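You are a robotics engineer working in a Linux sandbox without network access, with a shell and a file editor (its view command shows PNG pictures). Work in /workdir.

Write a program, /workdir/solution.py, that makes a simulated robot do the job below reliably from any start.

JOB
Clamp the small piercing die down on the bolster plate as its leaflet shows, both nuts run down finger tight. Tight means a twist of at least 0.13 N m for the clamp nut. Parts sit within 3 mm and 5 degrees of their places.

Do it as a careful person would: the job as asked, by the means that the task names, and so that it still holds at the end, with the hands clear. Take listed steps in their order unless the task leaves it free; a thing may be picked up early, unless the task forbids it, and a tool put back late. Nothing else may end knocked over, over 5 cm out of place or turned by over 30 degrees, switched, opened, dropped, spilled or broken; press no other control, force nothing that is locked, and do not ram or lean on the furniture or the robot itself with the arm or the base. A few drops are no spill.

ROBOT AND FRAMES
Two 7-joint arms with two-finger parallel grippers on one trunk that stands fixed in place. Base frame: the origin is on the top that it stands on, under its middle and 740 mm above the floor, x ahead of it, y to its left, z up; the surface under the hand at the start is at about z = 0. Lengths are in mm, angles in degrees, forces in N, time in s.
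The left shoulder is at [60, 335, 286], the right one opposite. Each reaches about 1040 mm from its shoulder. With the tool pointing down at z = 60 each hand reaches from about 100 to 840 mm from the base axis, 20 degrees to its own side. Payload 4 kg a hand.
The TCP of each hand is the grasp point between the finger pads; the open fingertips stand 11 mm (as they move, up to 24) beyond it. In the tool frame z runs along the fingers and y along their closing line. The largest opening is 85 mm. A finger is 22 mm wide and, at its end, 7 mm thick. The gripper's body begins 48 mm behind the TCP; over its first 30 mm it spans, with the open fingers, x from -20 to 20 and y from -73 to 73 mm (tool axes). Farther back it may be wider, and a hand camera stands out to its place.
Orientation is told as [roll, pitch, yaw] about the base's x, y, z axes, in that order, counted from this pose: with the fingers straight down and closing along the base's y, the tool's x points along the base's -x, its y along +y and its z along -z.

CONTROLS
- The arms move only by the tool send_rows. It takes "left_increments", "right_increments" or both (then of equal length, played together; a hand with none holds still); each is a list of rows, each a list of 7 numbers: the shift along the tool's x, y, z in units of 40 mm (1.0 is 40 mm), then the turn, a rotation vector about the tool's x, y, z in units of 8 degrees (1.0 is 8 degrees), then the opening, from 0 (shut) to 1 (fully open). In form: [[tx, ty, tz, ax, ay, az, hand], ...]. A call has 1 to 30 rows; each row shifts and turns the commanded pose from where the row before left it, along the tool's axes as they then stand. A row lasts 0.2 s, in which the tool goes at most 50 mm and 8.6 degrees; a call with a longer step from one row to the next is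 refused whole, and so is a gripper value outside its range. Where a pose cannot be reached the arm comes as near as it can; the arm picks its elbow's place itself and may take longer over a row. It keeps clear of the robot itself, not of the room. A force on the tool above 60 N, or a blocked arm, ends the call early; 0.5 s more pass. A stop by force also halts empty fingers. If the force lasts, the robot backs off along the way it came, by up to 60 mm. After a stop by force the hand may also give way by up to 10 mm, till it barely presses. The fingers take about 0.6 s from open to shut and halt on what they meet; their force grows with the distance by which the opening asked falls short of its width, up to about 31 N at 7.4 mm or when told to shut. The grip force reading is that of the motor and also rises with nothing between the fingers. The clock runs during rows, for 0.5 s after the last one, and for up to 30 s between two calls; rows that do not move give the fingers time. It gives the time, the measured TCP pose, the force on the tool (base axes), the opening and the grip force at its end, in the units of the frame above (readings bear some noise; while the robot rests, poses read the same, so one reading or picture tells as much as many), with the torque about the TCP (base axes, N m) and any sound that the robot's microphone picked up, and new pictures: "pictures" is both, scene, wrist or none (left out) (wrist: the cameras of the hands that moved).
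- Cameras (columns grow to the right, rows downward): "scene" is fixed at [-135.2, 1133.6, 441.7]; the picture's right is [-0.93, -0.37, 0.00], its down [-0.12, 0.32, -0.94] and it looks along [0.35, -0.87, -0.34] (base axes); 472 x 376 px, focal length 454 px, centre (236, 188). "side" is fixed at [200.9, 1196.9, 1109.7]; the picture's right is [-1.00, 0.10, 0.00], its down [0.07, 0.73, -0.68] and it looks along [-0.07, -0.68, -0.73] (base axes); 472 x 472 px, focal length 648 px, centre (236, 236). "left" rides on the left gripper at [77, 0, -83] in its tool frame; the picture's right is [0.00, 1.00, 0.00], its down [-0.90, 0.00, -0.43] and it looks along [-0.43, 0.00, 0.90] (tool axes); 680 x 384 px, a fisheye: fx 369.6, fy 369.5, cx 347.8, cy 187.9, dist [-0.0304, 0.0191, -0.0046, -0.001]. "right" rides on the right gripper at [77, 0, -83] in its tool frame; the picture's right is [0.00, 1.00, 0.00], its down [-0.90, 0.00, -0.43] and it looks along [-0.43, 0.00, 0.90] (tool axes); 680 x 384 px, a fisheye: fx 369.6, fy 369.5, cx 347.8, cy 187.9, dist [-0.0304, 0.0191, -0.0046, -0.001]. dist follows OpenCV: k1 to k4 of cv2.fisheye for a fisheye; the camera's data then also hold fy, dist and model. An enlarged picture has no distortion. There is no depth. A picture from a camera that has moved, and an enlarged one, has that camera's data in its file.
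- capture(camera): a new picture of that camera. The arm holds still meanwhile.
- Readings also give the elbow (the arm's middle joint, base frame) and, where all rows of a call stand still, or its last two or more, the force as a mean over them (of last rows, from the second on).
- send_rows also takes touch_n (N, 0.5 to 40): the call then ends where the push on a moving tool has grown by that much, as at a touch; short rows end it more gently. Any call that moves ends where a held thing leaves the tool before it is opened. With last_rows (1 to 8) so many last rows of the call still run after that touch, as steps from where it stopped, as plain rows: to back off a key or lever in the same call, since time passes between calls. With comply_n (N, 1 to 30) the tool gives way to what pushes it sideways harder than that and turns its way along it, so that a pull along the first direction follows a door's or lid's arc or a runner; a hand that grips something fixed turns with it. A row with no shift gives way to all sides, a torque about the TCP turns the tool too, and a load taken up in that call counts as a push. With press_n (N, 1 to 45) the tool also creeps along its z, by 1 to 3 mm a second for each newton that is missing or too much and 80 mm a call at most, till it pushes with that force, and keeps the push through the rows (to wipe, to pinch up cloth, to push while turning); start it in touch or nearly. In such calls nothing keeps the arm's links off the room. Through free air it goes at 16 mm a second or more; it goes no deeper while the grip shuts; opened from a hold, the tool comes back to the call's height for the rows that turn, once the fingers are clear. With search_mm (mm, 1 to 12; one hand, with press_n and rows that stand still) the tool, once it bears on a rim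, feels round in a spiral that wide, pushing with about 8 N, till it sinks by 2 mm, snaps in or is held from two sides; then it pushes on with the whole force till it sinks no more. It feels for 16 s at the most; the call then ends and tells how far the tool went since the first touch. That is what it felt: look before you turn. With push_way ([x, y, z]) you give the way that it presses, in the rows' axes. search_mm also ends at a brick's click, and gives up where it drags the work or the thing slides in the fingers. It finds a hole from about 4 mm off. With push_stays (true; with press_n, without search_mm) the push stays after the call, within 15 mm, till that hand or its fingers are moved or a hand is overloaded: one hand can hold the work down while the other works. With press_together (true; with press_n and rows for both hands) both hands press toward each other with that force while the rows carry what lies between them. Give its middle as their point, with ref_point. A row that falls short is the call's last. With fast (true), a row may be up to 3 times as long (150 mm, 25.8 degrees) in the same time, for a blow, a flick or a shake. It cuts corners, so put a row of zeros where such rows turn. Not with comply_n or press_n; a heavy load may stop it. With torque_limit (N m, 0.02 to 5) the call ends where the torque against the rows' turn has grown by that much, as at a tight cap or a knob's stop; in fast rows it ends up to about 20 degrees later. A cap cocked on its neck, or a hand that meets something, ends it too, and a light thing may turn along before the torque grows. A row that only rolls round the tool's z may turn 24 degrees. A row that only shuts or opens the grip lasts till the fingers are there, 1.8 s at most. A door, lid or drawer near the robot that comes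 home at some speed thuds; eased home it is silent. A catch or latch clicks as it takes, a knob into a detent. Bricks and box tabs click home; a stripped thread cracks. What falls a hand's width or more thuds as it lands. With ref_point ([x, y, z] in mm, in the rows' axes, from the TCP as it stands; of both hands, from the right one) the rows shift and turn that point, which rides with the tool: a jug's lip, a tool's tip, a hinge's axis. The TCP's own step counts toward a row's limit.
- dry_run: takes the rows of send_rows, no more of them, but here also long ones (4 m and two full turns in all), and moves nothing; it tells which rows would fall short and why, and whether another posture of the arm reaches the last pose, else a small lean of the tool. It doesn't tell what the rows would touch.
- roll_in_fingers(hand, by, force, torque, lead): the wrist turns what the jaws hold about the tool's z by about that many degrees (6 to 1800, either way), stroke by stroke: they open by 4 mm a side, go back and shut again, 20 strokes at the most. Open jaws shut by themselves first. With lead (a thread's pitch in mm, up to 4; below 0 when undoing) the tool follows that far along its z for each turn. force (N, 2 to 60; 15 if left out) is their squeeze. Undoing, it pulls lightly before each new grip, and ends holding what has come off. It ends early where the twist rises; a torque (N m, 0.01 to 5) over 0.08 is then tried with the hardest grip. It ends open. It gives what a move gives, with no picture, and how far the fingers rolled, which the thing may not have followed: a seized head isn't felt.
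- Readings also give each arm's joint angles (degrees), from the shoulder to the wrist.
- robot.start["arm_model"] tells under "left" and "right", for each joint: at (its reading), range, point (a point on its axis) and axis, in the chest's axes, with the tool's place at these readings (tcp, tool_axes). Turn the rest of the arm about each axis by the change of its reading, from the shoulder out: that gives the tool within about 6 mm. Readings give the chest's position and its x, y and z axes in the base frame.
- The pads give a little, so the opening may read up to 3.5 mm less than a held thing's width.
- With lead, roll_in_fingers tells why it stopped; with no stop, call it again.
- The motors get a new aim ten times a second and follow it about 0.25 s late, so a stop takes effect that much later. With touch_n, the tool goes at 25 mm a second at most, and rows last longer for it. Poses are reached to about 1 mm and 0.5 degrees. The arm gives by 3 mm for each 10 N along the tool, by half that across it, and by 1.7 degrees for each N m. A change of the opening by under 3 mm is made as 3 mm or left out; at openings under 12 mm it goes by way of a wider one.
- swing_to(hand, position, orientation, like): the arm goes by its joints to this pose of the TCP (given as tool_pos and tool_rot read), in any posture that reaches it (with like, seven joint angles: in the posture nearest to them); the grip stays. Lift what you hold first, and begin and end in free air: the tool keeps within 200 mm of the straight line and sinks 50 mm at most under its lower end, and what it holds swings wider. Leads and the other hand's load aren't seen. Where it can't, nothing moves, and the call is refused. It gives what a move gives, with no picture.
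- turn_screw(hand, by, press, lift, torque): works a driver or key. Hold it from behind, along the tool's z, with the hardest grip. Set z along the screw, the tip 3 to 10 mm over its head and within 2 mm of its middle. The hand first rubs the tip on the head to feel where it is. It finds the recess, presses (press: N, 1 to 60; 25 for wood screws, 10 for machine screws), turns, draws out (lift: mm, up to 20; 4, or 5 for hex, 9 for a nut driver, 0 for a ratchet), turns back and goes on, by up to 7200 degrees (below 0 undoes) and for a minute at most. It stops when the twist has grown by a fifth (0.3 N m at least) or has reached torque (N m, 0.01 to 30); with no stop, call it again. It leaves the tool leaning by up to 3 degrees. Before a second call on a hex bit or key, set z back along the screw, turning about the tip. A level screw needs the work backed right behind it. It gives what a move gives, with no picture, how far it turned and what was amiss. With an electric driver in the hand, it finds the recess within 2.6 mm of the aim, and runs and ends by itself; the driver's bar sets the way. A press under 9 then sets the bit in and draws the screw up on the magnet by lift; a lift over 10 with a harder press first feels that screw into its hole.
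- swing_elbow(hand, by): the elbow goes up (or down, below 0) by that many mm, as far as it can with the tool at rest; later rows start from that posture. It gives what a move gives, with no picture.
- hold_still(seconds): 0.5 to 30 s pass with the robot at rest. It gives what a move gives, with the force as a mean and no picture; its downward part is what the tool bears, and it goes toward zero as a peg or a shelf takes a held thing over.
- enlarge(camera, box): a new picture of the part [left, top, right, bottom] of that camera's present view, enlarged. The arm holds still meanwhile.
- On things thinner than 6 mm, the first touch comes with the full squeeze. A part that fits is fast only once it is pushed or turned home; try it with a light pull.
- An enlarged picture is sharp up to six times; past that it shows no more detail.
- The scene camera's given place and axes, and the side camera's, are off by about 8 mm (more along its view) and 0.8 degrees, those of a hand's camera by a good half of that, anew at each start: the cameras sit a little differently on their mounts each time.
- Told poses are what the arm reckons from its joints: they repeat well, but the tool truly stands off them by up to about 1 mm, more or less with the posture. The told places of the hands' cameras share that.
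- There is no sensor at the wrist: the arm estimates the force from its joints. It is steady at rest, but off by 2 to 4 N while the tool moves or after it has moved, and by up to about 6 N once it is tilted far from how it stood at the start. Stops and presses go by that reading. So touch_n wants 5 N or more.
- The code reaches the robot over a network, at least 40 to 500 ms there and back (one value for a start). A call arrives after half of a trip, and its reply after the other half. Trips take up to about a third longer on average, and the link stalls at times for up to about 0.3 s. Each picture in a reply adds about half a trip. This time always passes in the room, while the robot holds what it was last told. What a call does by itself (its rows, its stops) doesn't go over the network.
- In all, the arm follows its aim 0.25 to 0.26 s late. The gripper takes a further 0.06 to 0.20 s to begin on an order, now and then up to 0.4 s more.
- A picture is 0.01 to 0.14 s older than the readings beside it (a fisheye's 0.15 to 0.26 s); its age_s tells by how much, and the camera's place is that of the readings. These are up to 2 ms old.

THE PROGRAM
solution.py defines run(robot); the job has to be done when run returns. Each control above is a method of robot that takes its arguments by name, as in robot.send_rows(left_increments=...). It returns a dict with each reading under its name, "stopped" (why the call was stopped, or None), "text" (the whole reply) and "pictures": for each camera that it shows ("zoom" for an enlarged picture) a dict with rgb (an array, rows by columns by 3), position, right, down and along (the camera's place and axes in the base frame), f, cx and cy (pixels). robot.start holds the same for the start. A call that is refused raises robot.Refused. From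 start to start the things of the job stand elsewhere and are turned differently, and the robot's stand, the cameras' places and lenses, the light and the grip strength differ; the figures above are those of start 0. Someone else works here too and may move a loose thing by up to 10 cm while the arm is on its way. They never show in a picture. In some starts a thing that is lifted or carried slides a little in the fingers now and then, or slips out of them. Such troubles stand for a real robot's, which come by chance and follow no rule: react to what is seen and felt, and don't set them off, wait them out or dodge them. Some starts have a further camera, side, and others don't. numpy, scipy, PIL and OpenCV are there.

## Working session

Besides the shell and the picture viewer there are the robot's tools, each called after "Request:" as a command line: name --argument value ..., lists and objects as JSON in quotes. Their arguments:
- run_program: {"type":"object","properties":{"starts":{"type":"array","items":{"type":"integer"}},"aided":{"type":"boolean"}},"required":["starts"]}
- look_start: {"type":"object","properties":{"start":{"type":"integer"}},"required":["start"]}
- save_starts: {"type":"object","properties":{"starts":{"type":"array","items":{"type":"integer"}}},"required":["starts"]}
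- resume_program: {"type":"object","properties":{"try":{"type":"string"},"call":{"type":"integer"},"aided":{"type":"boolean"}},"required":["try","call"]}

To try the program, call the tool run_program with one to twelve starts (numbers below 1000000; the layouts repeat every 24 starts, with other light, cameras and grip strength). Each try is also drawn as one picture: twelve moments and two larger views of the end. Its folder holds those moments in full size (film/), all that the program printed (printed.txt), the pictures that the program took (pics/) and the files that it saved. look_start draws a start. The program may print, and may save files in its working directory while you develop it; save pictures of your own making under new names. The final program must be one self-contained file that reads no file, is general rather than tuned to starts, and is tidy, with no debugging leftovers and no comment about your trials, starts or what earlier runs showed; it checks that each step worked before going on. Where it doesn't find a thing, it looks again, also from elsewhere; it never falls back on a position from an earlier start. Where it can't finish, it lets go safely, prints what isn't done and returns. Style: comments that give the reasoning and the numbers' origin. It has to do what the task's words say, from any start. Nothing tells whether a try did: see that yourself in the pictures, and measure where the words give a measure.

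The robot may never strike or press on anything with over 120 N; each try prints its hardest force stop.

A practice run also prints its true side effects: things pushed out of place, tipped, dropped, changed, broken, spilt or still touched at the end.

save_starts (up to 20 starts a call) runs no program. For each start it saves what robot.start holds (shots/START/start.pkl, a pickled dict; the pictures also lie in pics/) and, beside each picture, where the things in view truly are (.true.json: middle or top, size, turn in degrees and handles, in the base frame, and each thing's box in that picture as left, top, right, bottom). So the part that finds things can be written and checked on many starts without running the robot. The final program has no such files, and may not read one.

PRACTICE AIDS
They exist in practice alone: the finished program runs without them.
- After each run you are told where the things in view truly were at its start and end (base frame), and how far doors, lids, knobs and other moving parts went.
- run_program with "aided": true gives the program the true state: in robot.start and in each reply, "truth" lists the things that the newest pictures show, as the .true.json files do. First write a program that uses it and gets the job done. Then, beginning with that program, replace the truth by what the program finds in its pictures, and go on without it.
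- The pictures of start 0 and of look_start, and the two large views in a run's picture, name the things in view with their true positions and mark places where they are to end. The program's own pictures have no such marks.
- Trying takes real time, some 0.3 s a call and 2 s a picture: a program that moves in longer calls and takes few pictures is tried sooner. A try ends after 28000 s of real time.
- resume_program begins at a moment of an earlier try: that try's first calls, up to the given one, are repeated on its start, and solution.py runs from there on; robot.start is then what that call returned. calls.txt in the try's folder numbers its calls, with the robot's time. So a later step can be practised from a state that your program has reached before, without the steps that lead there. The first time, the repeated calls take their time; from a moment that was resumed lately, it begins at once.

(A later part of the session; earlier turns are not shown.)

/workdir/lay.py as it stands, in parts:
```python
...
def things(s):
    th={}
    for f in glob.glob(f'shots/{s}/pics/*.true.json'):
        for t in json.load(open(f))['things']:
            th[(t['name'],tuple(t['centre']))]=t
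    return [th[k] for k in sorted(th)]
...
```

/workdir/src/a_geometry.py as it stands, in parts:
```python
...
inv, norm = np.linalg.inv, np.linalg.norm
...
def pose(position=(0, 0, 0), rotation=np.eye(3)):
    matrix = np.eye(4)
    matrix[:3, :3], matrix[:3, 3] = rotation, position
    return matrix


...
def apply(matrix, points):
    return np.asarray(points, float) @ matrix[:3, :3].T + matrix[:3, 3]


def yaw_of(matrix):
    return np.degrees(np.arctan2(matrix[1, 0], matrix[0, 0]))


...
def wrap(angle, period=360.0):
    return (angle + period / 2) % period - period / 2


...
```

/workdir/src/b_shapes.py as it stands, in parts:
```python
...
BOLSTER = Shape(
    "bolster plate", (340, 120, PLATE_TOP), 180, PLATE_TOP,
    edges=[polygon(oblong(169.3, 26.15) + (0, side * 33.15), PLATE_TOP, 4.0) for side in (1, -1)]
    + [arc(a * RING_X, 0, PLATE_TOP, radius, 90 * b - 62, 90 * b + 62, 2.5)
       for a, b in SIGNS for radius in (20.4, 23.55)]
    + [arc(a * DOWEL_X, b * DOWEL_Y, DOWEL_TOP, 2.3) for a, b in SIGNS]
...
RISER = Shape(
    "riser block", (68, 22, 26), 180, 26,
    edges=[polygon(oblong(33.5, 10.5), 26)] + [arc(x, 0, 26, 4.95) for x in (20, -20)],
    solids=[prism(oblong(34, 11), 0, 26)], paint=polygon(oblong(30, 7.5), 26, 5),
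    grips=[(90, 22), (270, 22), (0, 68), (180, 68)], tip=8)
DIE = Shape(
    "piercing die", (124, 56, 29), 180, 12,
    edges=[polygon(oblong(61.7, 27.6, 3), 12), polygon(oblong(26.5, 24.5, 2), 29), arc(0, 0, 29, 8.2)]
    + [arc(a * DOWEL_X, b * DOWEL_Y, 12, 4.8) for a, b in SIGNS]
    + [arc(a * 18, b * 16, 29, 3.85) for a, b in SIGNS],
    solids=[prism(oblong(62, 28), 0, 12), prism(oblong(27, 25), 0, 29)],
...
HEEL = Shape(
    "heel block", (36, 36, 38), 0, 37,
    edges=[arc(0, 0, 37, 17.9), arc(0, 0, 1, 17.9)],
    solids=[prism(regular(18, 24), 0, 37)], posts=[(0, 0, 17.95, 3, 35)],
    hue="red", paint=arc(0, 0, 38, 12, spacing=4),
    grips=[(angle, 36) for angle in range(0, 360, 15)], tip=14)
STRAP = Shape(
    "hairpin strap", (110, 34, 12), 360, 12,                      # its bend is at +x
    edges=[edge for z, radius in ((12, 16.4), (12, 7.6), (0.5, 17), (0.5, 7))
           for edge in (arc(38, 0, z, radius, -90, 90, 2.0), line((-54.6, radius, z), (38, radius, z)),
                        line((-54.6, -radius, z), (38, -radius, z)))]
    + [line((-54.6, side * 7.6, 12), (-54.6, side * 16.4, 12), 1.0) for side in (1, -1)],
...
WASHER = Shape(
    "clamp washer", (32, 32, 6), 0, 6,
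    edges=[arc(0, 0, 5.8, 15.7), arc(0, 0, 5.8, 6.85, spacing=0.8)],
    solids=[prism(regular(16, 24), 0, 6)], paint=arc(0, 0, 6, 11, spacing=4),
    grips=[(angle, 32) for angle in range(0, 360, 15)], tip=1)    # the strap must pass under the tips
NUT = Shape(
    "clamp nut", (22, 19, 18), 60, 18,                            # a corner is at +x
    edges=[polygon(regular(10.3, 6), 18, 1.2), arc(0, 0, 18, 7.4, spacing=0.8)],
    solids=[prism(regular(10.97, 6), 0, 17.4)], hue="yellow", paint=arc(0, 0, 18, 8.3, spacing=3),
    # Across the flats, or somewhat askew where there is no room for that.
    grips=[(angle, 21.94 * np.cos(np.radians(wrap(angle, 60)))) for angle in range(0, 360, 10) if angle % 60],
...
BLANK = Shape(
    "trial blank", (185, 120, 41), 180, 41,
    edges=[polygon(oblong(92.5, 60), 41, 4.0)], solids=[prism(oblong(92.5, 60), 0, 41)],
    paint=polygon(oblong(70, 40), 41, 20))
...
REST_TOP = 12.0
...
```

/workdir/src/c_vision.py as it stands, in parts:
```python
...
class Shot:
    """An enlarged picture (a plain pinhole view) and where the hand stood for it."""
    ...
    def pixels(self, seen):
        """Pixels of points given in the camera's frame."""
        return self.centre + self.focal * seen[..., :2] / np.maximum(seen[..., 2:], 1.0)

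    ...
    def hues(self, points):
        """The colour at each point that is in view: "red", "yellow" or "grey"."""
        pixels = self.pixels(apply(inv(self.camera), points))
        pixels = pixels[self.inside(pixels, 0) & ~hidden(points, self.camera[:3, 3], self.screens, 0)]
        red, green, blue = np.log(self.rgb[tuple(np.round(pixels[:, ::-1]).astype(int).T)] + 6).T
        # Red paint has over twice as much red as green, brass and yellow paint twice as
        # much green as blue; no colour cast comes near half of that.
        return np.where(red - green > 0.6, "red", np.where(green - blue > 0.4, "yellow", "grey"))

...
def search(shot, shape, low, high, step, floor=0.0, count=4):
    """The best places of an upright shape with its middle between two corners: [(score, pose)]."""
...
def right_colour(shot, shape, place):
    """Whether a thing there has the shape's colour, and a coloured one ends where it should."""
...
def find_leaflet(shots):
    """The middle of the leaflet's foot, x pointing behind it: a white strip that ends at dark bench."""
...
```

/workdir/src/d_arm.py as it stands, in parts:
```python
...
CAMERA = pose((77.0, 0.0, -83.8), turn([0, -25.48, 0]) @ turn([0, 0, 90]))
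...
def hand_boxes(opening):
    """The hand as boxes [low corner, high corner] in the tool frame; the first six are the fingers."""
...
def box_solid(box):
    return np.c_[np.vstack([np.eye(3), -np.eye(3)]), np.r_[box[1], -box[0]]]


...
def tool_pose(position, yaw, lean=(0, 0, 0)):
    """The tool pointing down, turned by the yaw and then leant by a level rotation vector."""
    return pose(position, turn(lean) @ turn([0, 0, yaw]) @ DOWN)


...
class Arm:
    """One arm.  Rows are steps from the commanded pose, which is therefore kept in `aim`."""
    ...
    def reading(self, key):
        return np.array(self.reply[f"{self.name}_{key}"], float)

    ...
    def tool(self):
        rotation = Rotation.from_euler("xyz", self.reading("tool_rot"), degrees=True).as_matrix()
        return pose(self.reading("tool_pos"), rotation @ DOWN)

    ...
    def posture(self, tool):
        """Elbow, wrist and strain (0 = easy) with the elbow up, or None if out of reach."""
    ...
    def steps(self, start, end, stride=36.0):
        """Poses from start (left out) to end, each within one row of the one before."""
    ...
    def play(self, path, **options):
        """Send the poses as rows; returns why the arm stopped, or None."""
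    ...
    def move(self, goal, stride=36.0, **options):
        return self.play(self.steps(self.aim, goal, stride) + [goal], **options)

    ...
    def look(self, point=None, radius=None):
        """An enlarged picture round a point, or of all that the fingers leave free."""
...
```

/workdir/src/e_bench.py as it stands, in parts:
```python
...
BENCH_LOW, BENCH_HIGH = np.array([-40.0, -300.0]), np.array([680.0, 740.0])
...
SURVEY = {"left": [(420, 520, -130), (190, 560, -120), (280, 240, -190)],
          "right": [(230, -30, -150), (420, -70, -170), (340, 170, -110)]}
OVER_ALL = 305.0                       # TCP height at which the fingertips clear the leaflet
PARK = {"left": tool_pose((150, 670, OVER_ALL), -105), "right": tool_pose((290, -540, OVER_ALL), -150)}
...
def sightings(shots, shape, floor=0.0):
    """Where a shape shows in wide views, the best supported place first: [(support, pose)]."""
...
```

```bash
cd /workdir && cat src/d_arm.py src/e_bench.py dev/build.sh dev/load.py dev/e1.py lay.py
```

```text
# ---------------------------------------------------------------- the arms

DOWN = np.diag([-1.0, 1.0, -1.0])      # tool axes at roll, pitch and yaw zero
# The hand camera in the tool frame as the robot tells it; its true place on
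# the mount is measured at each start.
CAMERA = pose((77.0, 0.0, -83.8), turn([0, -25.48, 0]) @ turn([0, 0, 90]))
SHOULDER = {"left": np.array([60.0, 330.0, 286.0]), "right": np.array([60.0, -330.0, 286.0])}
UPPER_ARM, FOREARM, HAND = 420.8, 314.4, 309.5   # from robot.start["arm_model"]
LINK_RADIUS = 48.0
# Shoulder to wrist: 244 mm with the elbow at its stop, 735 mm stretched.
WRIST_RANGE = (256.0, 724.0)
FULL_OPENING = 85.0


def tip_reach(opening):
    """How far the fingertips stand beyond the TCP: they ride on links 57 mm long."""
    def along(width):
        return np.sqrt(57.15 ** 2 - (width / 2 - 5.0) ** 2)
    return 11.3 + along(opening) - along(FULL_OPENING)


def hand_boxes(opening):
    """The hand as boxes [low corner, high corner] in the tool frame; the first six are the fingers."""
    pad, tip = opening / 2, tip_reach(opening)
    finger = [[(-11, pad, tip - 40), (11, pad + 7.5, tip)],
              [(-11, pad, tip - 40), (11, pad + 14, tip - 6)],
              [(-18, pad, tip - 60), (18, pad + 33, tip - 38)]]
    other = [[(low[0], -high[1], low[2]), (high[0], -low[1], high[2])] for low, high in finger]
    links = min(76, pad + 47)
    body = [[(-20, -links, tip - 78), (20, links, tip - 56)],
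            [(-20, -76, -104), (20, 76, tip - 76)],
            [(-39, -39, -HAND), (39, 39, -98)],       # palm and wrist
            [(38, -16, -135), (101, 16, -84)],        # camera on its stalk
            [(38, -51, -178), (81, 51, -137)],        # the arm's own camera housing
            [(-56, -16, -130), (-30, 16, -84)]]       # plug housing
    return np.array(finger + other + body, float)


def box_solid(box):
    return np.c_[np.vstack([np.eye(3), -np.eye(3)]), np.r_[box[1], -box[0]]]


def box_gap(boxes, spheres):
    """Least distance between boxes and spheres [x, y, z, radius] given in the same frame."""
    if not len(spheres):
        return np.inf
    centres = spheres[None, :, :3]
    outside = np.maximum(np.maximum(boxes[:, :1] - centres, centres - boxes[:, 1:]), 0)
    return (norm(outside, axis=2) - spheres[:, 3]).min()


def rod(start, end, radius):
    """A rod as a row of spheres."""
    count = int(norm(np.subtract(end, start)) / (0.6 * radius)) + 2
    return np.linspace([*start, radius], [*end, radius], count)


def rod_gap(start, end, spheres):
    """Least distance between the axis of a rod and spheres."""
    span = end - start
    share = np.clip((spheres[:, :3] - start) @ span / (span @ span), 0, 1)
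    return (norm(start + np.outer(share, span) - spheres[:, :3], axis=1) - spheres[:, 3]).min()


def tool_pose(position, yaw, lean=(0, 0, 0)):
    """The tool pointing down, turned by the yaw and then leant by a level rotation vector."""
    return pose(position, turn(lean) @ turn([0, 0, yaw]) @ DOWN)


def yaw_and_lean(tool):
    axis = np.cross([0, 0, -1.0], tool[:3, 2])
    lean = axis / max(norm(axis), 1e-9) * tilt_of(tool)
    return yaw_of(turn(-lean) @ tool[:3, :3] @ DOWN), lean


class Arm:
    """One arm.  Rows are steps from the commanded pose, which is therefore kept in `aim`."""

    def __init__(self, robot, name):
        self.robot, self.name, self.shoulder = robot, name, SHOULDER[name]
        self.reply = robot.start
        self.aim = self.tool
        self.opening = FULL_OPENING      # as asked; 0 while gripping
        self.mount = CAMERA
        self.load = None                 # (shape, its pose in the tool frame)

    def reading(self, key):
        return np.array(self.reply[f"{self.name}_{key}"], float)

    @property
    def tool(self):
        rotation = Rotation.from_euler("xyz", self.reading("tool_rot"), degrees=True).as_matrix()
        return pose(self.reading("tool_pos"), rotation @ DOWN)

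    @property
    def width(self):
        return float(self.reading("width"))

    def posture(self, tool):
        """Elbow, wrist and strain (0 = easy) with the elbow up, or None if out of reach."""
        wrist = tool[:3, 3] - HAND * tool[:3, 2]
        span = wrist - self.shoulder
        distance = norm(span)
        if not WRIST_RANGE[0] <= distance <= WRIST_RANGE[1] or norm(span[:2]) < 120:
            return None
        hinge = np.array([-span[1], span[0], 0]) / norm(span[:2])
        lift = np.arccos((UPPER_ARM ** 2 + distance ** 2 - FOREARM ** 2) / (2 * UPPER_ARM * distance))
        elbow = self.shoulder + turn(-np.degrees(lift) * hinge) @ span * UPPER_ARM / distance
        forearm = (wrist - elbow) / FOREARM
        bend_axis = np.cross(forearm, tool[:3, 2])
        bend = np.degrees(np.arctan2(norm(bend_axis), forearm @ tool[:3, 2]))
        roll = np.degrees(np.arctan2(abs(bend_axis @ tool[:3, 0]), -bend_axis @ tool[:3, 1]))
        # Joints 6 and 7 end at 117 and 175 degrees, and a straight wrist is singular.
        if not 15 <= bend <= 110 or roll > 165 or bend_axis @ hinge <= 0:
            return None
        strain = max(0, 290 - distance, distance - 680) / 40 + max(0, roll - 110) / 50
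        return elbow, wrist, strain

    def wound_yaw(self, tool):
        """Yaw counted so that going from one to another never crosses the stop of joint 7,
        which is met where the camera faces the arm's own base."""
        span = tool[:3, 3] - HAND * tool[:3, 2] - self.shoulder
        middle = np.degrees(np.arctan2(span[1], span[0])) - 180
        return middle + wrap(yaw_and_lean(tool)[0] - middle)

    def steps(self, start, end, stride=36.0):
        """Poses from start (left out) to end, each within one row of the one before."""
        first, last = self.wound_yaw(start), self.wound_yaw(end)
        if norm(turn_vector(inv(start) @ end)) < 25 and norm(end[:3, 3] - start[:3, 3]) < 60:
            last = first + wrap(last - first)
        lean, last_lean = yaw_and_lean(start)[1], yaw_and_lean(end)[1]
        shift = end[:3, 3] - start[:3, 3]
        count = int(max(norm(shift) / stride, np.hypot(last - first, norm(last_lean - lean)) / 7.5)) + 1
        return [tool_pose(start[:3, 3] + k * shift, first + k * (last - first), lean + k * (last_lean - lean))
                for k in np.arange(1, count + 1) / count]

    def rows(self, path):
        rows = []
        for before, after in zip([self.aim] + path, path):
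            step = inv(before) @ after
            rows.append([*map(float, np.r_[step[:3, 3] / 40, turn_vector(step) / 8]),
                         self.opening / FULL_OPENING])
        return {f"{self.name}_increments": rows}

    def play(self, path, **options):
        """Send the poses as rows; returns why the arm stopped, or None."""
        for first in range(0, len(path), 30):
            part = path[first:first + 30]
            self.reply = self.robot.send_rows(**self.rows(part), **options)
            self.aim = part[-1]
            if self.reply["stopped"] or norm(self.tool[:3, 3] - self.aim[:3, 3]) > 8:
                self.aim = self.tool
                return self.reply["stopped"] or "the arm fell short"
        return None

    def move(self, goal, stride=36.0, **options):
        return self.play(self.steps(self.aim, goal, stride) + [goal], **options)

    def set_opening(self, opening):
        self.opening = float(np.clip(opening, 0, FULL_OPENING))
        self.play([self.aim] * 3)

    def fingers(self):
        """The fingers as solids in the tool frame."""
        return [box_solid(box) for box in hand_boxes(self.width)[:6]]

    def look(self, point=None, radius=None):
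        """An enlarged picture round a point, or of all that the fingers leave free."""
        box = [70.0, 0.0, 625.0, 270.0]
        if point is not None:
            lens = self.robot.start["pictures"][self.name]
            seen = apply(inv(self.tool @ self.mount), point)
            angle = np.arctan2(norm(seen[:2]), seen[2])          # the fisheye is nearly equidistant
            middle = [lens["cx"], lens["cy"]] + lens["f"] * angle * seen[:2] / max(norm(seen[:2]), 1e-9)
            half = lens["f"] * np.arctan2(radius, norm(seen))
            size = np.array(lens["rgb"].shape[1::-1])
            middle = np.clip(middle, 20, size - 20)
            box = [*map(float, np.r_[np.maximum(middle - half, 0), np.minimum(middle + half, size)])]
        picture = self.robot.enlarge(camera=self.name, box=box)["pictures"]["zoom"]
        # The camera's axes are told more finely than the tool's angles.
        axes = np.array([picture["right"], picture["down"], picture["along"]]).T @ CAMERA[:3, :3].T
        tool = pose(self.reading("tool_pos"), Rotation.from_matrix(axes).as_matrix())
        return Shot(picture, tool, self.mount, self.fingers())


# ---------------------------------------------------------------- the bench

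# Where parts may lie: the bench top, short of the wall and of the next job.
BENCH_LOW, BENCH_HIGH = np.array([-40.0, -300.0]), np.array([680.0, 740.0])
# Hand places (x, y, yaw) from which every spot of that is seen from two sides.
SURVEY = {"left": [(420, 520, -130), (190, 560, -120), (280, 240, -190)],
          "right": [(230, -30, -150), (420, -70, -170), (340, 170, -110)]}
OVER_ALL = 305.0                       # TCP height at which the fingertips clear the leaflet
PARK = {"left": tool_pose((150, 670, OVER_ALL), -105), "right": tool_pose((290, -540, OVER_ALL), -150)}
PARTS = {RISER: 2, DIE: 1, HEEL: 2, STRAP: 2, WASHER: 2, NUT: 2}
# Grid of the search in a wide view, and the least score that a true find has there.
WIDE_SEARCH = {RISER: (1.5, 0.6), DIE: (2.0, 0.45), HEEL: (1.5, 0.55), STRAP: (2.0, 0.5),
               WASHER: (1.5, 0.65), NUT: (1.0, 0.55), BOLSTER: (3.0, 0.3), BLANK: (3.0, 0.5)}


class Thing:
    """A shape at a pose."""

    def __init__(self, shape, place):
        self.shape, self.place = shape, place

    def covers(self, point, margin=0.0):
        return (abs(apply(inv(self.place), point)[:2]) < self.shape.size[:2] / 2 + margin).all()


def sightings(shots, shape, floor=0.0):
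    """Where a shape shows in wide views, the best supported place first: [(support, pose)]."""
    step, least = WIDE_SEARCH[shape]
    finds = []
    for shot in shots:
        middle = shot.tool[:2, 3]
        low, high = np.maximum(middle - 330, BENCH_LOW - 60), np.minimum(middle + 330, BENCH_HIGH)
        finds += [(score, place) for score, place in search(shot, shape, low, high, step, floor, 5)
                  if score > least and right_colour(shot, shape, place)]
    finds.sort(key=lambda find: -find[0])
    places = []
    for score, place in finds:
        if all(apart(place, other) > max(16, 0.8 * shape.size[1]) for _, other in places):
            # A print or a reflection does not lie at the same spot in a second view.
            again = [other_score for other_score, other in finds if apart(place, other) < 12]
            places.append((score + 0.3 * sum(again[1:2]), place))
    return sorted(places, key=lambda find: -find[0])


#!/bin/bash
cd /workdir; cat src/[a-z]_*.py "$@" > solution.py
import pickle,glob,json,time,sys
sys.path.insert(0,"/workdir")
for f in sorted(glob.glob('/workdir/src/[a-z]_*.py')): exec(compile(open(f).read(),f,'exec'))
np.set_printoptions(precision=2,suppress=True,linewidth=200)
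def overlay(shot,shape,place,im=None,col=(0,255,0),r=1):
    if im is None: im=shot.rgb.astype(np.uint8).copy()
    e=shape.outline(apply(inv(place),shot.camera[:3,3])); P=apply(place,e[:,:3]); P=P[~hidden(P,shot.camera[:3,3],shot.screens,.6)]
    for u,v in shot.pixels(apply(inv(shot.camera),P)):
        if abs(u)<3000 and abs(v)<3000: cv2.circle(im,(int(round(u)),int(round(v))),r,col,-1)
    return im
import pickle
def run(robot):
    L,R=Arm(robot,'left'),Arm(robot,'right'); log=[]
    def go(A,g):
        path=A.steps(A.aim,g); st=A.play(path+[g]*2)
        bad=sum(A.posture(p) is None for p in path)
        if st or bad: print(A.name,g[:3,3],bad,st,A.reading('joint angles'))
    for A in (L,R): A.move(pose((*A.aim[:2,3],OVER_ALL),A.aim[:3,:3]))
    go(R,PARK['right'])
    for A in (L,R):
        for x,y,yaw in SURVEY[A.name]:
            go(A,tool_pose((x,y,OVER_ALL),yaw)); s=A.look()
            log.append((A.name,dict(rgb=s.rgb.astype(np.uint8),f=s.focal,cx=s.centre[0]+.5,cy=s.centre[1]+.5),s.tool))
        if A is L: go(L,tool_pose((330,480,OVER_ALL),-140)); go(L,PARK['left'])
    pickle.dump((log,None),open('log.pkl','wb'))
import json,glob,pickle
def things(s):
    th={}
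    for f in glob.glob(f'shots/{s}/pics/*.true.json'):
        for t in json.load(open(f))['things']:
            th[(t['name'],tuple(t['centre']))]=t
    return [th[k] for k in sorted(th)]
if __name__=="__main__":
  names={}
  for s in range(24):
    d=pickle.load(open(f'shots/{s}/start.pkl','rb'))
    print(s, d['left_tool_pos'], d['right_tool_pos'], {k:(v['position'].round().tolist()) for k,v in d['pictures'].items() if k in ('scene','side')})
    out=[]
    for t in things(s):
        names.setdefault(t['name'],set()).add(tuple(t.get('size',[str(t)])))
        if t['name'] in ('blank stand','trial blank','side gauge','die insert'): continue
        out.append(f"{t['name'].split()[-1][:4] if 'block' not in t['name'] else t['name'][:4]} {int(t['centre'][0])},{int(t['centre'][1])} {t.get('yaw')}")
    print('    ','; '.join(out))
  print(names)
```

```bash
cd /workdir && cat > dev/t1.py <<'E'
exec(open('dev/load.py').read())
import lay
NAMES={'riser':RISER,'piercing die':DIE,'heel':HEEL,'strap':STRAP,'washer':WASHER,'nut':NUT,'trial blank':BLANK}
def shots_of(f):
    log,_=pickle.load(open(f,'rb'))
    return [Shot(p,t,CAMERA,[box_solid(b) for b in hand_boxes(85)[:6]]) for a,p,t in log]
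if __name__=="__main__":
  print([(t['name'],t['centre'],t.get('yaw'),t.get('size')) for t in lay.things(2)])
E
python3 dev/t1.py; ls runs; ls runs/011_start1
```

```text
[('blank stand', [296.0, -305.0, 20.0], -90.0, [140.0, 80.0, 40.0]), ('clamp nut', [169.0, 78.0, 9.0], -69.0, [19.0, 22.0, 18.0]), ('clamp nut', [217.0, 198.0, 9.0], 132.0, [19.0, 22.0, 18.0]), ('clamp washer', [305.0, -100.0, 15.0], -117.0, [32.0, 32.0, 6.0]), ('clamp washer', [330.0, -52.0, 15.0], -117.0, [32.0, 32.0, 6.0]), ('clamping leaflet', [562.0, 170.0, 133.0], -89.0, [420.0, 193.0, 265.0]), ('hairpin strap', [118.0, -51.0, 6.0], 99.0, [110.0, 34.0, 12.0]), ('hairpin strap', [476.0, -129.0, 6.0], 170.0, [110.0, 34.0, 12.0]), ('heel block', [44.0, 210.0, 19.0], -19.0, [36.0, 36.0, 38.0]), ('heel block', [583.0, 489.0, 19.0], 1.0, [36.0, 36.0, 38.0]), ('piercing die', [232.0, 516.0, 15.0], 102.0, [124.0, 56.0, 29.0]), ('riser block', [142.0, 171.0, 13.0], -85.0, [22.0, 68.0, 26.0]), ('riser block', [394.0, 168.0, 13.0], -80.0, [22.0, 68.0, 26.0]), ('side gauge', [459.0, -290.0, 4.0], 0.0, [26.0, 148.0, 8.0]), ('trial blank', [281.0, -305.0, 40.0], -90.0, [185.0, 120.0, 1.0]), ('washer rest', [317.0, -76.0, 6.0], -117.0, [100.0, 40.0, 12.0])]
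002_start1
004_start0
005_start0
006_start0
007_start0
008_start0
009_start0
010_start2
011_start1
011_start14
011_start17
011_start19
011_start23
011_start7
calls.txt
film
film.png
log.pkl
pics
printed.txt
solution.py
```

```bash
cd /workdir && cat > dev/t2.py <<'E'
exec(open('dev/t1.py').read().split('if __name__')[0])
for f in sys.argv[1:]:
    s=int(f.split('start')[1].strip('/'))
    shots=shots_of(f+'/log.pkl'); T=lay.things(s)
    print('start',s)
    t0=time.time(); sc,lf=find_leaflet(shots); tl=[t for t in T if 'clamping leaflet' in t['name']][0]
    print('  leaflet',round(sc,2),apply(lf,[96,0,0]),yaw_of(lf).round(),tl['centre'],tl['yaw']+90,round(time.time()-t0,1))
    t0=time.time(); b=sightings(shots,BOLSTER); print('  bolster',[(round(a,2),p[:2,3].tolist(),yaw_of(p).round()) for a,p in b[:3]],round(time.time()-t0,1))
    for n,sh in NAMES.items():
        t0=time.time(); r=sightings(shots,sh,REST_TOP if sh is WASHER else 0)
        tr=[t for t in T if n in t['name'] and 'rest' not in t['name']]
        o=[]
        for a,p in r[:5]:
            d=[norm(p[:2,3]-t['centre'][:2]) for t in tr]; k=int(np.argmin(d)) if d else None
            if d and d[k]<15: o.append(f"{a:.2f} ok{d[k]:.0f}/{wrap(yaw_of(p)-tr[k]['yaw']+(90 if sh is RISER else 30 if sh is NUT else 0),sh.period or 1e-3):.0f}")
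            else: o.append(f"{a:.2f} FALSE{p[:2,3].round().tolist()}")
        print('  ',n,len(tr),'|',', '.join(o),f't={time.time()-t0:.1f}')
E
python3 dev/t2.py runs/010_start2 runs/011_start1 runs/011_start7
```

```text
start 2
  leaflet 0.21 [556. 165.   0.] 0.0 [562.0, 170.0, 133.0] 1.0 0.1
  bolster [(0.96, [298.6, 168.5], np.float64(91.0)), (0.43, [301.6, 48.5], np.float64(91.0)), (0.38, [298.6, 291.5], np.float64(91.0))] 5.2
   riser 2 | 1.24 ok1/-0, 1.21 ok5/-1 t=5.4
   piercing die 1 | 0.95 ok4/1 t=4.0
   heel 2 | 1.25 ok4/-0, 0.97 ok3/-0, 0.63 FALSE[68.0, 184.0] t=0.5
   strap 2 | 1.08 ok5/0, 1.08 ok6/-0, 0.66 FALSE[481.0, 68.0], 0.62 FALSE[479.0, 4.0], 0.60 FALSE[354.0, -340.0] t=8.1
   washer 2 | 1.28 ok6/-0, 1.27 ok5/-0 t=0.4
   nut 2 | 1.09 ok4/-4, 1.09 ok3/2, 0.69 FALSE[204.0, 562.0] t=2.0
   trial blank 1 | 1.13 ok7/0, 0.82 FALSE[296.0, 90.0], 0.63 FALSE[305.0, 246.0], 0.51 FALSE[415.0, 92.0] t=1.7
start 1
  leaflet 0.28 [627.99 139.32   0.  ] -1.0 [630.0, 141.0, 133.0] -1.0 0.1
  bolster [(0.99, [342.5, 175.0], np.float64(89.0)), (0.48, [342.5, 298.0], np.float64(89.0)), (0.39, [339.5, 49.0], np.float64(89.0))] 4.0
   riser 2 | 1.22 ok7/-0, 1.09 ok2/-2, 0.63 FALSE[508.0, -237.0], 0.60 FALSE[508.0, -290.0] t=4.2
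   piercing die 1 | 0.93 ok7/-2 t=3.2
   heel 2 | 1.26 ok6/-0, 1.26 ok4/0, 0.69 FALSE[233.0, 190.0], 0.64 FALSE[234.0, 247.0] t=0.4
   strap 2 | 1.16 ok8/-0, 1.09 ok8/1, 0.63 FALSE[340.0, -208.0], 0.59 FALSE[561.0, 32.0], 0.59 FALSE[536.0, -9.0] t=8.0
   washer 2 | 1.29 ok6/0, 1.28 ok8/0 t=0.5
   nut 2 | 1.13 ok5/2 t=2.4
   trial blank 1 | 1.18 ok12/0, 0.81 FALSE[346.0, 244.0], 0.66 FALSE[361.0, 96.0], 0.54 FALSE[457.0, -288.0], 0.54 FALSE[472.0, 90.0] t=2.3
start 7
  leaflet 0.25 [612.77 255.7    0.  ] 4.0 [607.0, 255.0, 133.0] 6.0 0.1
  bolster [(1.03, [345.7, 222.7], np.float64(91.0)), (0.54, [347.0, 126.0], np.float64(91.0)), (0.48, [342.7, 345.7], np.float64(91.0))] 3.9
   riser 2 | 1.24 ok7/2, 1.23 ok7/2, 0.64 FALSE[511.0, -212.0], 0.64 FALSE[511.0, -249.0] t=4.4
   piercing die 1 | 0.93 ok9/0 t=3.1
   heel 2 | 1.27 ok9/0, 1.27 ok8/0, 0.63 FALSE[361.0, 550.0] t=0.4
   strap 2 | 1.16 ok14/2, 1.12 ok1/1, 0.86 ok14/180, 0.78 FALSE[342.0, -157.0], 0.52 FALSE[342.0, 277.0] t=8.3
   washer 2 | 1.29 ok2/0, 1.29 ok2/0 t=0.4
   nut 2 | 1.23 ok13/2, 0.92 ok2/4, 0.57 FALSE[460.0, -322.0] t=2.0
   trial blank 1 | 1.22 ok1/0, 0.81 FALSE[349.0, 295.0], 0.63 FALSE[358.0, 147.0] t=1.9
```

```bash
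cd /workdir && python3 dev/t2.py runs/011_start14 runs/011_start17 runs/011_start19 runs/011_start23
```

```text
start 14
  leaflet 0.2 [546.99 184.32   0.  ] -1.0 [550.0, 192.0, 133.0] -1.0 0.1
  bolster [(0.97, [291.5, 167.7], np.float64(89.0)), (0.51, [294.1, 22.0], np.float64(89.0)), (0.34, [294.5, 299.7], np.float64(89.0))] 5.0
   riser 2 | 1.21 ok6/1, 1.19 ok11/1, 0.64 FALSE[451.0, -316.0], 0.60 FALSE[451.0, -246.0] t=5.4
   piercing die 1 | 0.96 ok7/-1 t=4.0
   heel 2 | 1.26 ok4/0, 1.25 ok10/-0, 0.60 FALSE[189.0, 361.0] t=0.5
   strap 2 | 1.07 ok8/1, 1.06 ok9/-2, 0.76 FALSE[484.0, 188.0], 0.58 FALSE[483.0, 19.0], 0.57 FALSE[460.0, 332.0] t=9.9
   washer 2 | 1.28 ok8/0, 1.28 ok9/0 t=0.5
   nut 2 | 1.15 ok8/-3, 1.11 ok5/-2, 0.61 FALSE[616.0, 188.0] t=2.6
   trial blank 0 | 1.19 FALSE[272.0, -309.0], 0.83 FALSE[298.0, 105.0], 0.81 FALSE[298.0, 237.0], 0.56 FALSE[417.0, 84.0] t=2.3
start 17
  leaflet 0.37 [594.87 183.98   0.  ] -3.0 [595.0, 192.0, 133.0] -2.0 0.1
  bolster [(1.04, [348.5, 213.6], np.float64(91.0)), (0.52, [341.8, 117.0], np.float64(91.0)), (0.47, [345.2, 342.2], np.float64(89.0))] 5.1
   riser 2 | 1.23 ok4/-1, 1.20 ok2/-3, 0.62 FALSE[505.0, -200.0], 0.60 FALSE[507.0, -268.0] t=5.2
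   piercing die 1 | 1.04 ok9/-0 t=4.0
   heel 2 | 1.26 ok11/0, 0.98 ok3/-0, 0.58 FALSE[506.0, 494.0] t=0.5
   strap 2 | 1.16 ok8/1, 1.11 ok5/-0, 0.76 FALSE[473.0, 44.0], 0.59 FALSE[506.0, 44.0], 0.52 FALSE[332.0, 270.0] t=8.3
   washer 2 | 1.29 ok8/-0, 1.28 ok8/-0 t=0.4
   nut 2 | 1.21 ok1/2, 1.11 ok6/-0, 0.78 FALSE[578.0, 272.0], 0.55 FALSE[457.0, -325.0] t=2.1
   trial blank 1 | 1.20 ok3/0, 0.64 FALSE[354.0, 132.0], 0.58 FALSE[351.0, 304.0], 0.54 FALSE[561.0, 69.0], 0.51 FALSE[456.0, -255.0] t=2.2
start 19
  leaflet 0.33 [624.63 155.37   0.  ] 5.0 [617.0, 160.0, 133.0] 3.0 0.1
  bolster [(1.03, [350.6, 228.5], np.float64(89.0)), (0.48, [342.8, 345.1], np.float64(91.0)), (0.39, [422.9, 117.0], np.float64(89.0))] 5.7
   riser 2 | 1.23 ok3/-1, 0.92 ok4/-1 t=6.0
   piercing die 1 | 0.97 ok5/-0 t=3.1
   heel 2 | 1.27 ok2/-0, 1.27 ok2/0, 0.71 FALSE[440.0, 288.0], 0.55 FALSE[474.0, 232.0] t=0.4
   strap 2 | 1.14 ok2/1, 1.10 ok6/1, 0.62 FALSE[570.0, 10.0], 0.59 FALSE[544.0, 300.0], 0.58 FALSE[568.0, 44.0] t=7.9
   washer 2 | 1.28 ok1/0, 1.28 ok1/0 t=0.5
   nut 2 | 1.21 ok1/1, 1.19 ok10/0, 0.55 FALSE[134.0, 387.0] t=2.1
   trial blank 1 | 1.19 ok7/0, 0.63 FALSE[369.0, 132.0], 0.62 FALSE[354.0, 300.0] t=1.9
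start 23
  leaflet 0.35 [579.87 216.98   0.  ] -3.0 [574.0, 215.0, 133.0] -2.0 0.1
  bolster [(1.01, [351.5, 218.6], np.float64(91.0)), (0.46, [354.5, 122.6], np.float64(91.0)), (0.38, [467.8, 207.8], np.float64(89.0))] 4.0
   riser 2 | 1.19 ok3/-2, 1.19 ok4/-2 t=6.2
   piercing die 1 | 0.96 ok5/-1 t=5.4
   heel 2 | 1.27 ok2/0, 1.25 ok5/0 t=0.6
   strap 2 | 1.11 ok8/0, 1.08 ok6/2, 0.66 FALSE[492.0, 80.0], 0.61 FALSE[494.0, 116.0], 0.57 FALSE[504.0, 370.0] t=11.6
   washer 2 | 1.28 ok2/0, 1.28 ok3/0 t=0.4
   nut 2 | 1.17 ok3/-3, 1.16 ok5/-1 t=2.3
   trial blank 1 | 1.20 ok4/0, 0.77 FALSE[351.0, 295.0], 0.64 FALSE[351.0, 135.0], 0.50 FALSE[347.0, 514.0] t=2.9
```

```bash
cd /workdir && cat > dev/t3.py <<'E'
exec(open('dev/t1.py').read().split('if __name__')[0])
shots=shots_of('runs/011_start1/log.pkl'); T=lay.things(1)
ims=[]
for s in shots:
    im=s.rgb.astype(np.uint8).copy()
    for t in T:
        if 'nut' in t['name']:
            u,v=s.pixels(apply(inv(s.camera),t['centre']))
            if abs(u)<3000 and abs(v)<3000: cv2.circle(im,(int(u),int(v)),22,(255,0,255),1)
    ims.append(im)
print([t['centre'] for t in T if 'nut' in t['name']], ims[0].shape)
cv2.imwrite('pics/m.png',np.vstack([np.hstack(ims[i:i+2]) for i in (0,2,4)])[...,::-1])
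E
python3 dev/t3.py
```

```text
[[175.0, 5.0, 9.0], [250.0, -209.0, 9.0]] (680, 680, 3)
```

View /workdir/pics/m.png

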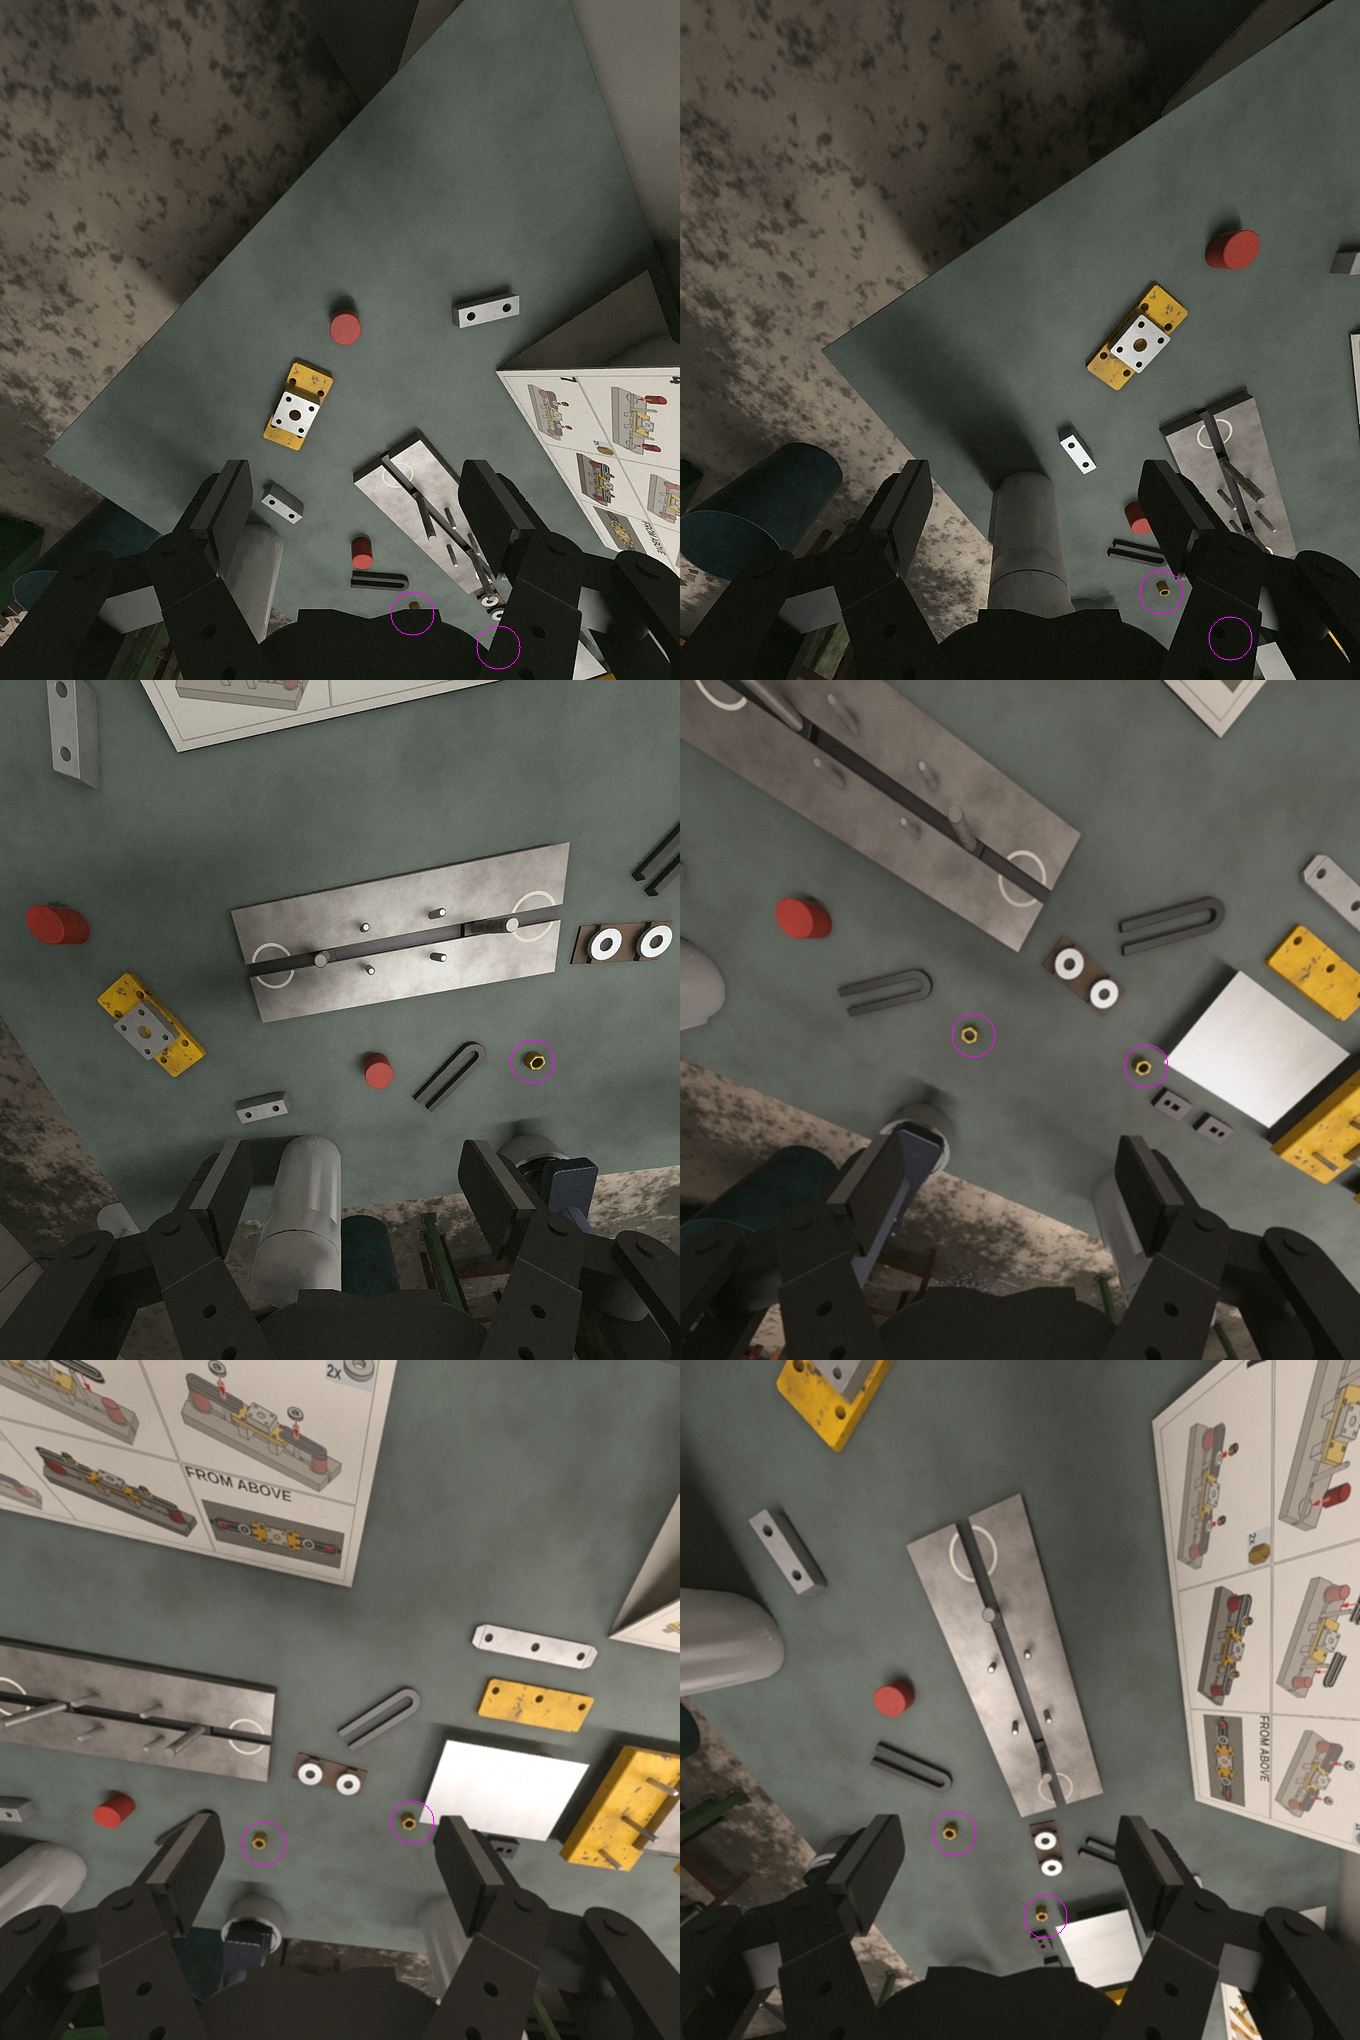

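```bash
cd /workdir && cat > dev/t3.py <<'E'
exec(open('dev/t1.py').read().split('if __name__')[0])
shots=shots_of('runs/011_start1/log.pkl'); T=lay.things(1)
for s in shots[3:]:
    m=s.tool[:2,3]
    r=search(s,NUT,np.maximum(m-330,BENCH_LOW-60),np.minimum(m+330,BENCH_HIGH),1.0,0,12)
    print([(round(a,2),p[:2,3].round().tolist(),int(right_colour(s,NUT,p))) for a,p in r])
    a,p=search(s,NUT,(235,-224),(265,-194),1.0,0,1)[0]
    print(a,p[:2,3],s.hues(apply(p,NUT.paint)))
    px=s.pixels(apply(inv(s.camera),apply(p,NUT.paint))); print(s.rgb[tuple(np.round(px[:,::-1]).astype(int).T)][::3].tolist())
E
python3 dev/t3.py
```

```text
[(0.87, [175.0, 10.0], 1), (0.84, [248.0, -201.0], 0), (0.67, [296.0, -103.0], 0), (0.65, [303.0, -49.0], 0), (0.51, [135.0, 140.0], 0), (0.5, [448.0, -247.0], 1), (0.5, [-51.0, -53.0], 0), (0.49, [382.0, -210.0], 0), (0.49, [205.0, 197.0], 0), (0.48, [447.0, -302.0], 0), (0.47, [-67.0, -80.0], 0), (0.46, [-71.0, 145.0], 0)]
0.8080189228057861 [ 248. -201.] ['yellow' 'yellow' 'yellow' 'grey' 'yellow' 'grey' 'grey' 'yellow' 'grey' 'grey' 'grey' 'grey' 'grey' 'grey' 'grey' 'yellow' 'yellow']
[[196.0, 170.0, 107.0], [201.0, 178.0, 118.0], [194.0, 172.0, 114.0], [142.0, 123.0, 87.0], [134.0, 120.0, 86.0], [137.0, 120.0, 77.0]]
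[(0.87, [181.0, 10.0], 1), (0.85, [254.0, -201.0], 0), (0.72, [302.0, -102.0], 0), (0.71, [309.0, -50.0], 0), (0.55, [458.0, -360.0], 1), (0.54, [198.0, 9.0], 0), (0.51, [330.0, 216.0], 0), (0.51, [512.0, -221.0], 0), (0.51, [558.0, -3.0], 0), (0.49, [459.0, -248.0], 1), (0.49, [266.0, -194.0], 0), (0.48, [423.0, -151.0], 0)]
0.8231910467147827 [ 253. -200.] ['yellow' 'yellow' 'yellow' 'yellow' 'yellow' 'yellow' 'grey' 'grey' 'grey' 'grey' 'grey' 'yellow' 'yellow' 'yellow' 'yellow' 'yellow' 'yellow']
[[160.0, 132.0, 76.0], [158.0, 130.0, 77.0], [154.0, 132.0, 90.0], [161.0, 135.0, 92.0], [160.0, 131.0, 78.0], [153.0, 125.0, 68.0]]
[(0.85, [172.0, 13.0], 0), (0.8, [294.0, -99.0], 0), (0.78, [300.0, -47.0], 0), (0.78, [608.0, 217.0], 0), (0.69, [582.0, 181.0], 0), (0.54, [182.0, 27.0], 0), (0.52, [558.0, -4.0], 0), (0.52, [336.0, 259.0], 0), (0.51, [364.0, 136.0], 0), (0.49, [554.0, 94.0], 0), (0.46, [662.0, -112.0], 0), (0.46, [276.0, 446.0], 1)]
0.56482994556427 [ 247. -195.] ['yellow' 'yellow' 'yellow' 'yellow' 'yellow' 'grey' 'grey' 'yellow' 'yellow' 'yellow' 'yellow' 'grey' 'grey' 'grey' 'grey' 'grey' 'yellow']
[[141.0, 119.0, 68.0], [146.0, 121.0, 69.0], [204.0, 178.0, 121.0], [135.0, 111.0, 69.0], [164.0, 139.0, 92.0], [142.0, 123.0, 89.0]]
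```

```bash
cd /workdir && python3 - <<'E'
import re
s=open('src/c_vision.py').read()
s=s.replace('''        # Red paint has over twice as much red as green, brass and yellow paint twice as
        # much green as blue; no colour cast comes near half of that.
        return np.where(red - green > 0.6, "red", np.where(green - blue > 0.4, "yellow", "grey"))''','''        # Red paint has over twice as much red as green, brass and yellow paint about twice
        # as much red as blue; no colour cast comes near half of that.
        return np.where(red - green > 0.55, "red", np.where(red - blue > 0.33, "yellow", "grey"))''')
open('src/c_vision.py','w').write(s)
E
cat > dev/e2.py <<'E'
import pickle
def run(robot):
    L,R=Arm(robot,'left'),Arm(robot,'right'); log=[]; cal=[]
    def go(A,g):
        path=A.steps(A.aim,g); st=A.play(path+[g]*2)
        bad=sum(A.posture(p) is None for p in path)
        if st or bad: print(A.name,g[:3,3],bad,st,A.reading('joint angles'))
    def rec(l,A,s): l.append((A.name,dict(rgb=s.rgb.astype(np.uint8),f=s.focal,cx=s.centre[0]+.5,cy=s.centre[1]+.5),s.tool))
    for A in (L,R): A.move(pose((*A.aim[:2,3],OVER_ALL),A.aim[:3,:3]))
    go(R,PARK['right'])
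    B=None
    for A in (L,R):
        shots=[]
        for x,y,yaw in SURVEY[A.name]:
            go(A,tool_pose((x,y,OVER_ALL),yaw)); s=A.look(); rec(log,A,s); shots.append(s)
        if B is None: B=sightings(shots[2:],BOLSTER)[0][1]
        span=B[:2,3]-A.shoulder[:2]; mid=np.degrees(np.arctan2(span[1],span[0]))-180
        for along,z,dy in ((-40,240,-135),(40,150,-45),(-40,150,45),(40,240,135)):
            go(A,tool_pose(apply(B,(along,0,z)),mid+dy)); rec(cal,A,A.look(apply(B,(along/2,0,40)),130))
        A.move(pose((*A.aim[:2,3],OVER_ALL),A.aim[:3,:3]))
        if A is L: go(L,tool_pose((330,480,OVER_ALL),-140)); go(L,PARK['left'])
    pickle.dump((log,(B,cal)),open('log.pkl','wb'))
E
dev/build.sh dev/e2.py; python3 dev/t2.py runs/011_start1 | grep nut
```

```text
   nut 2 | 1.18 ok2/2, 1.10 ok9/0, 0.78 FALSE[608.0, 217.0] t=2.6
```

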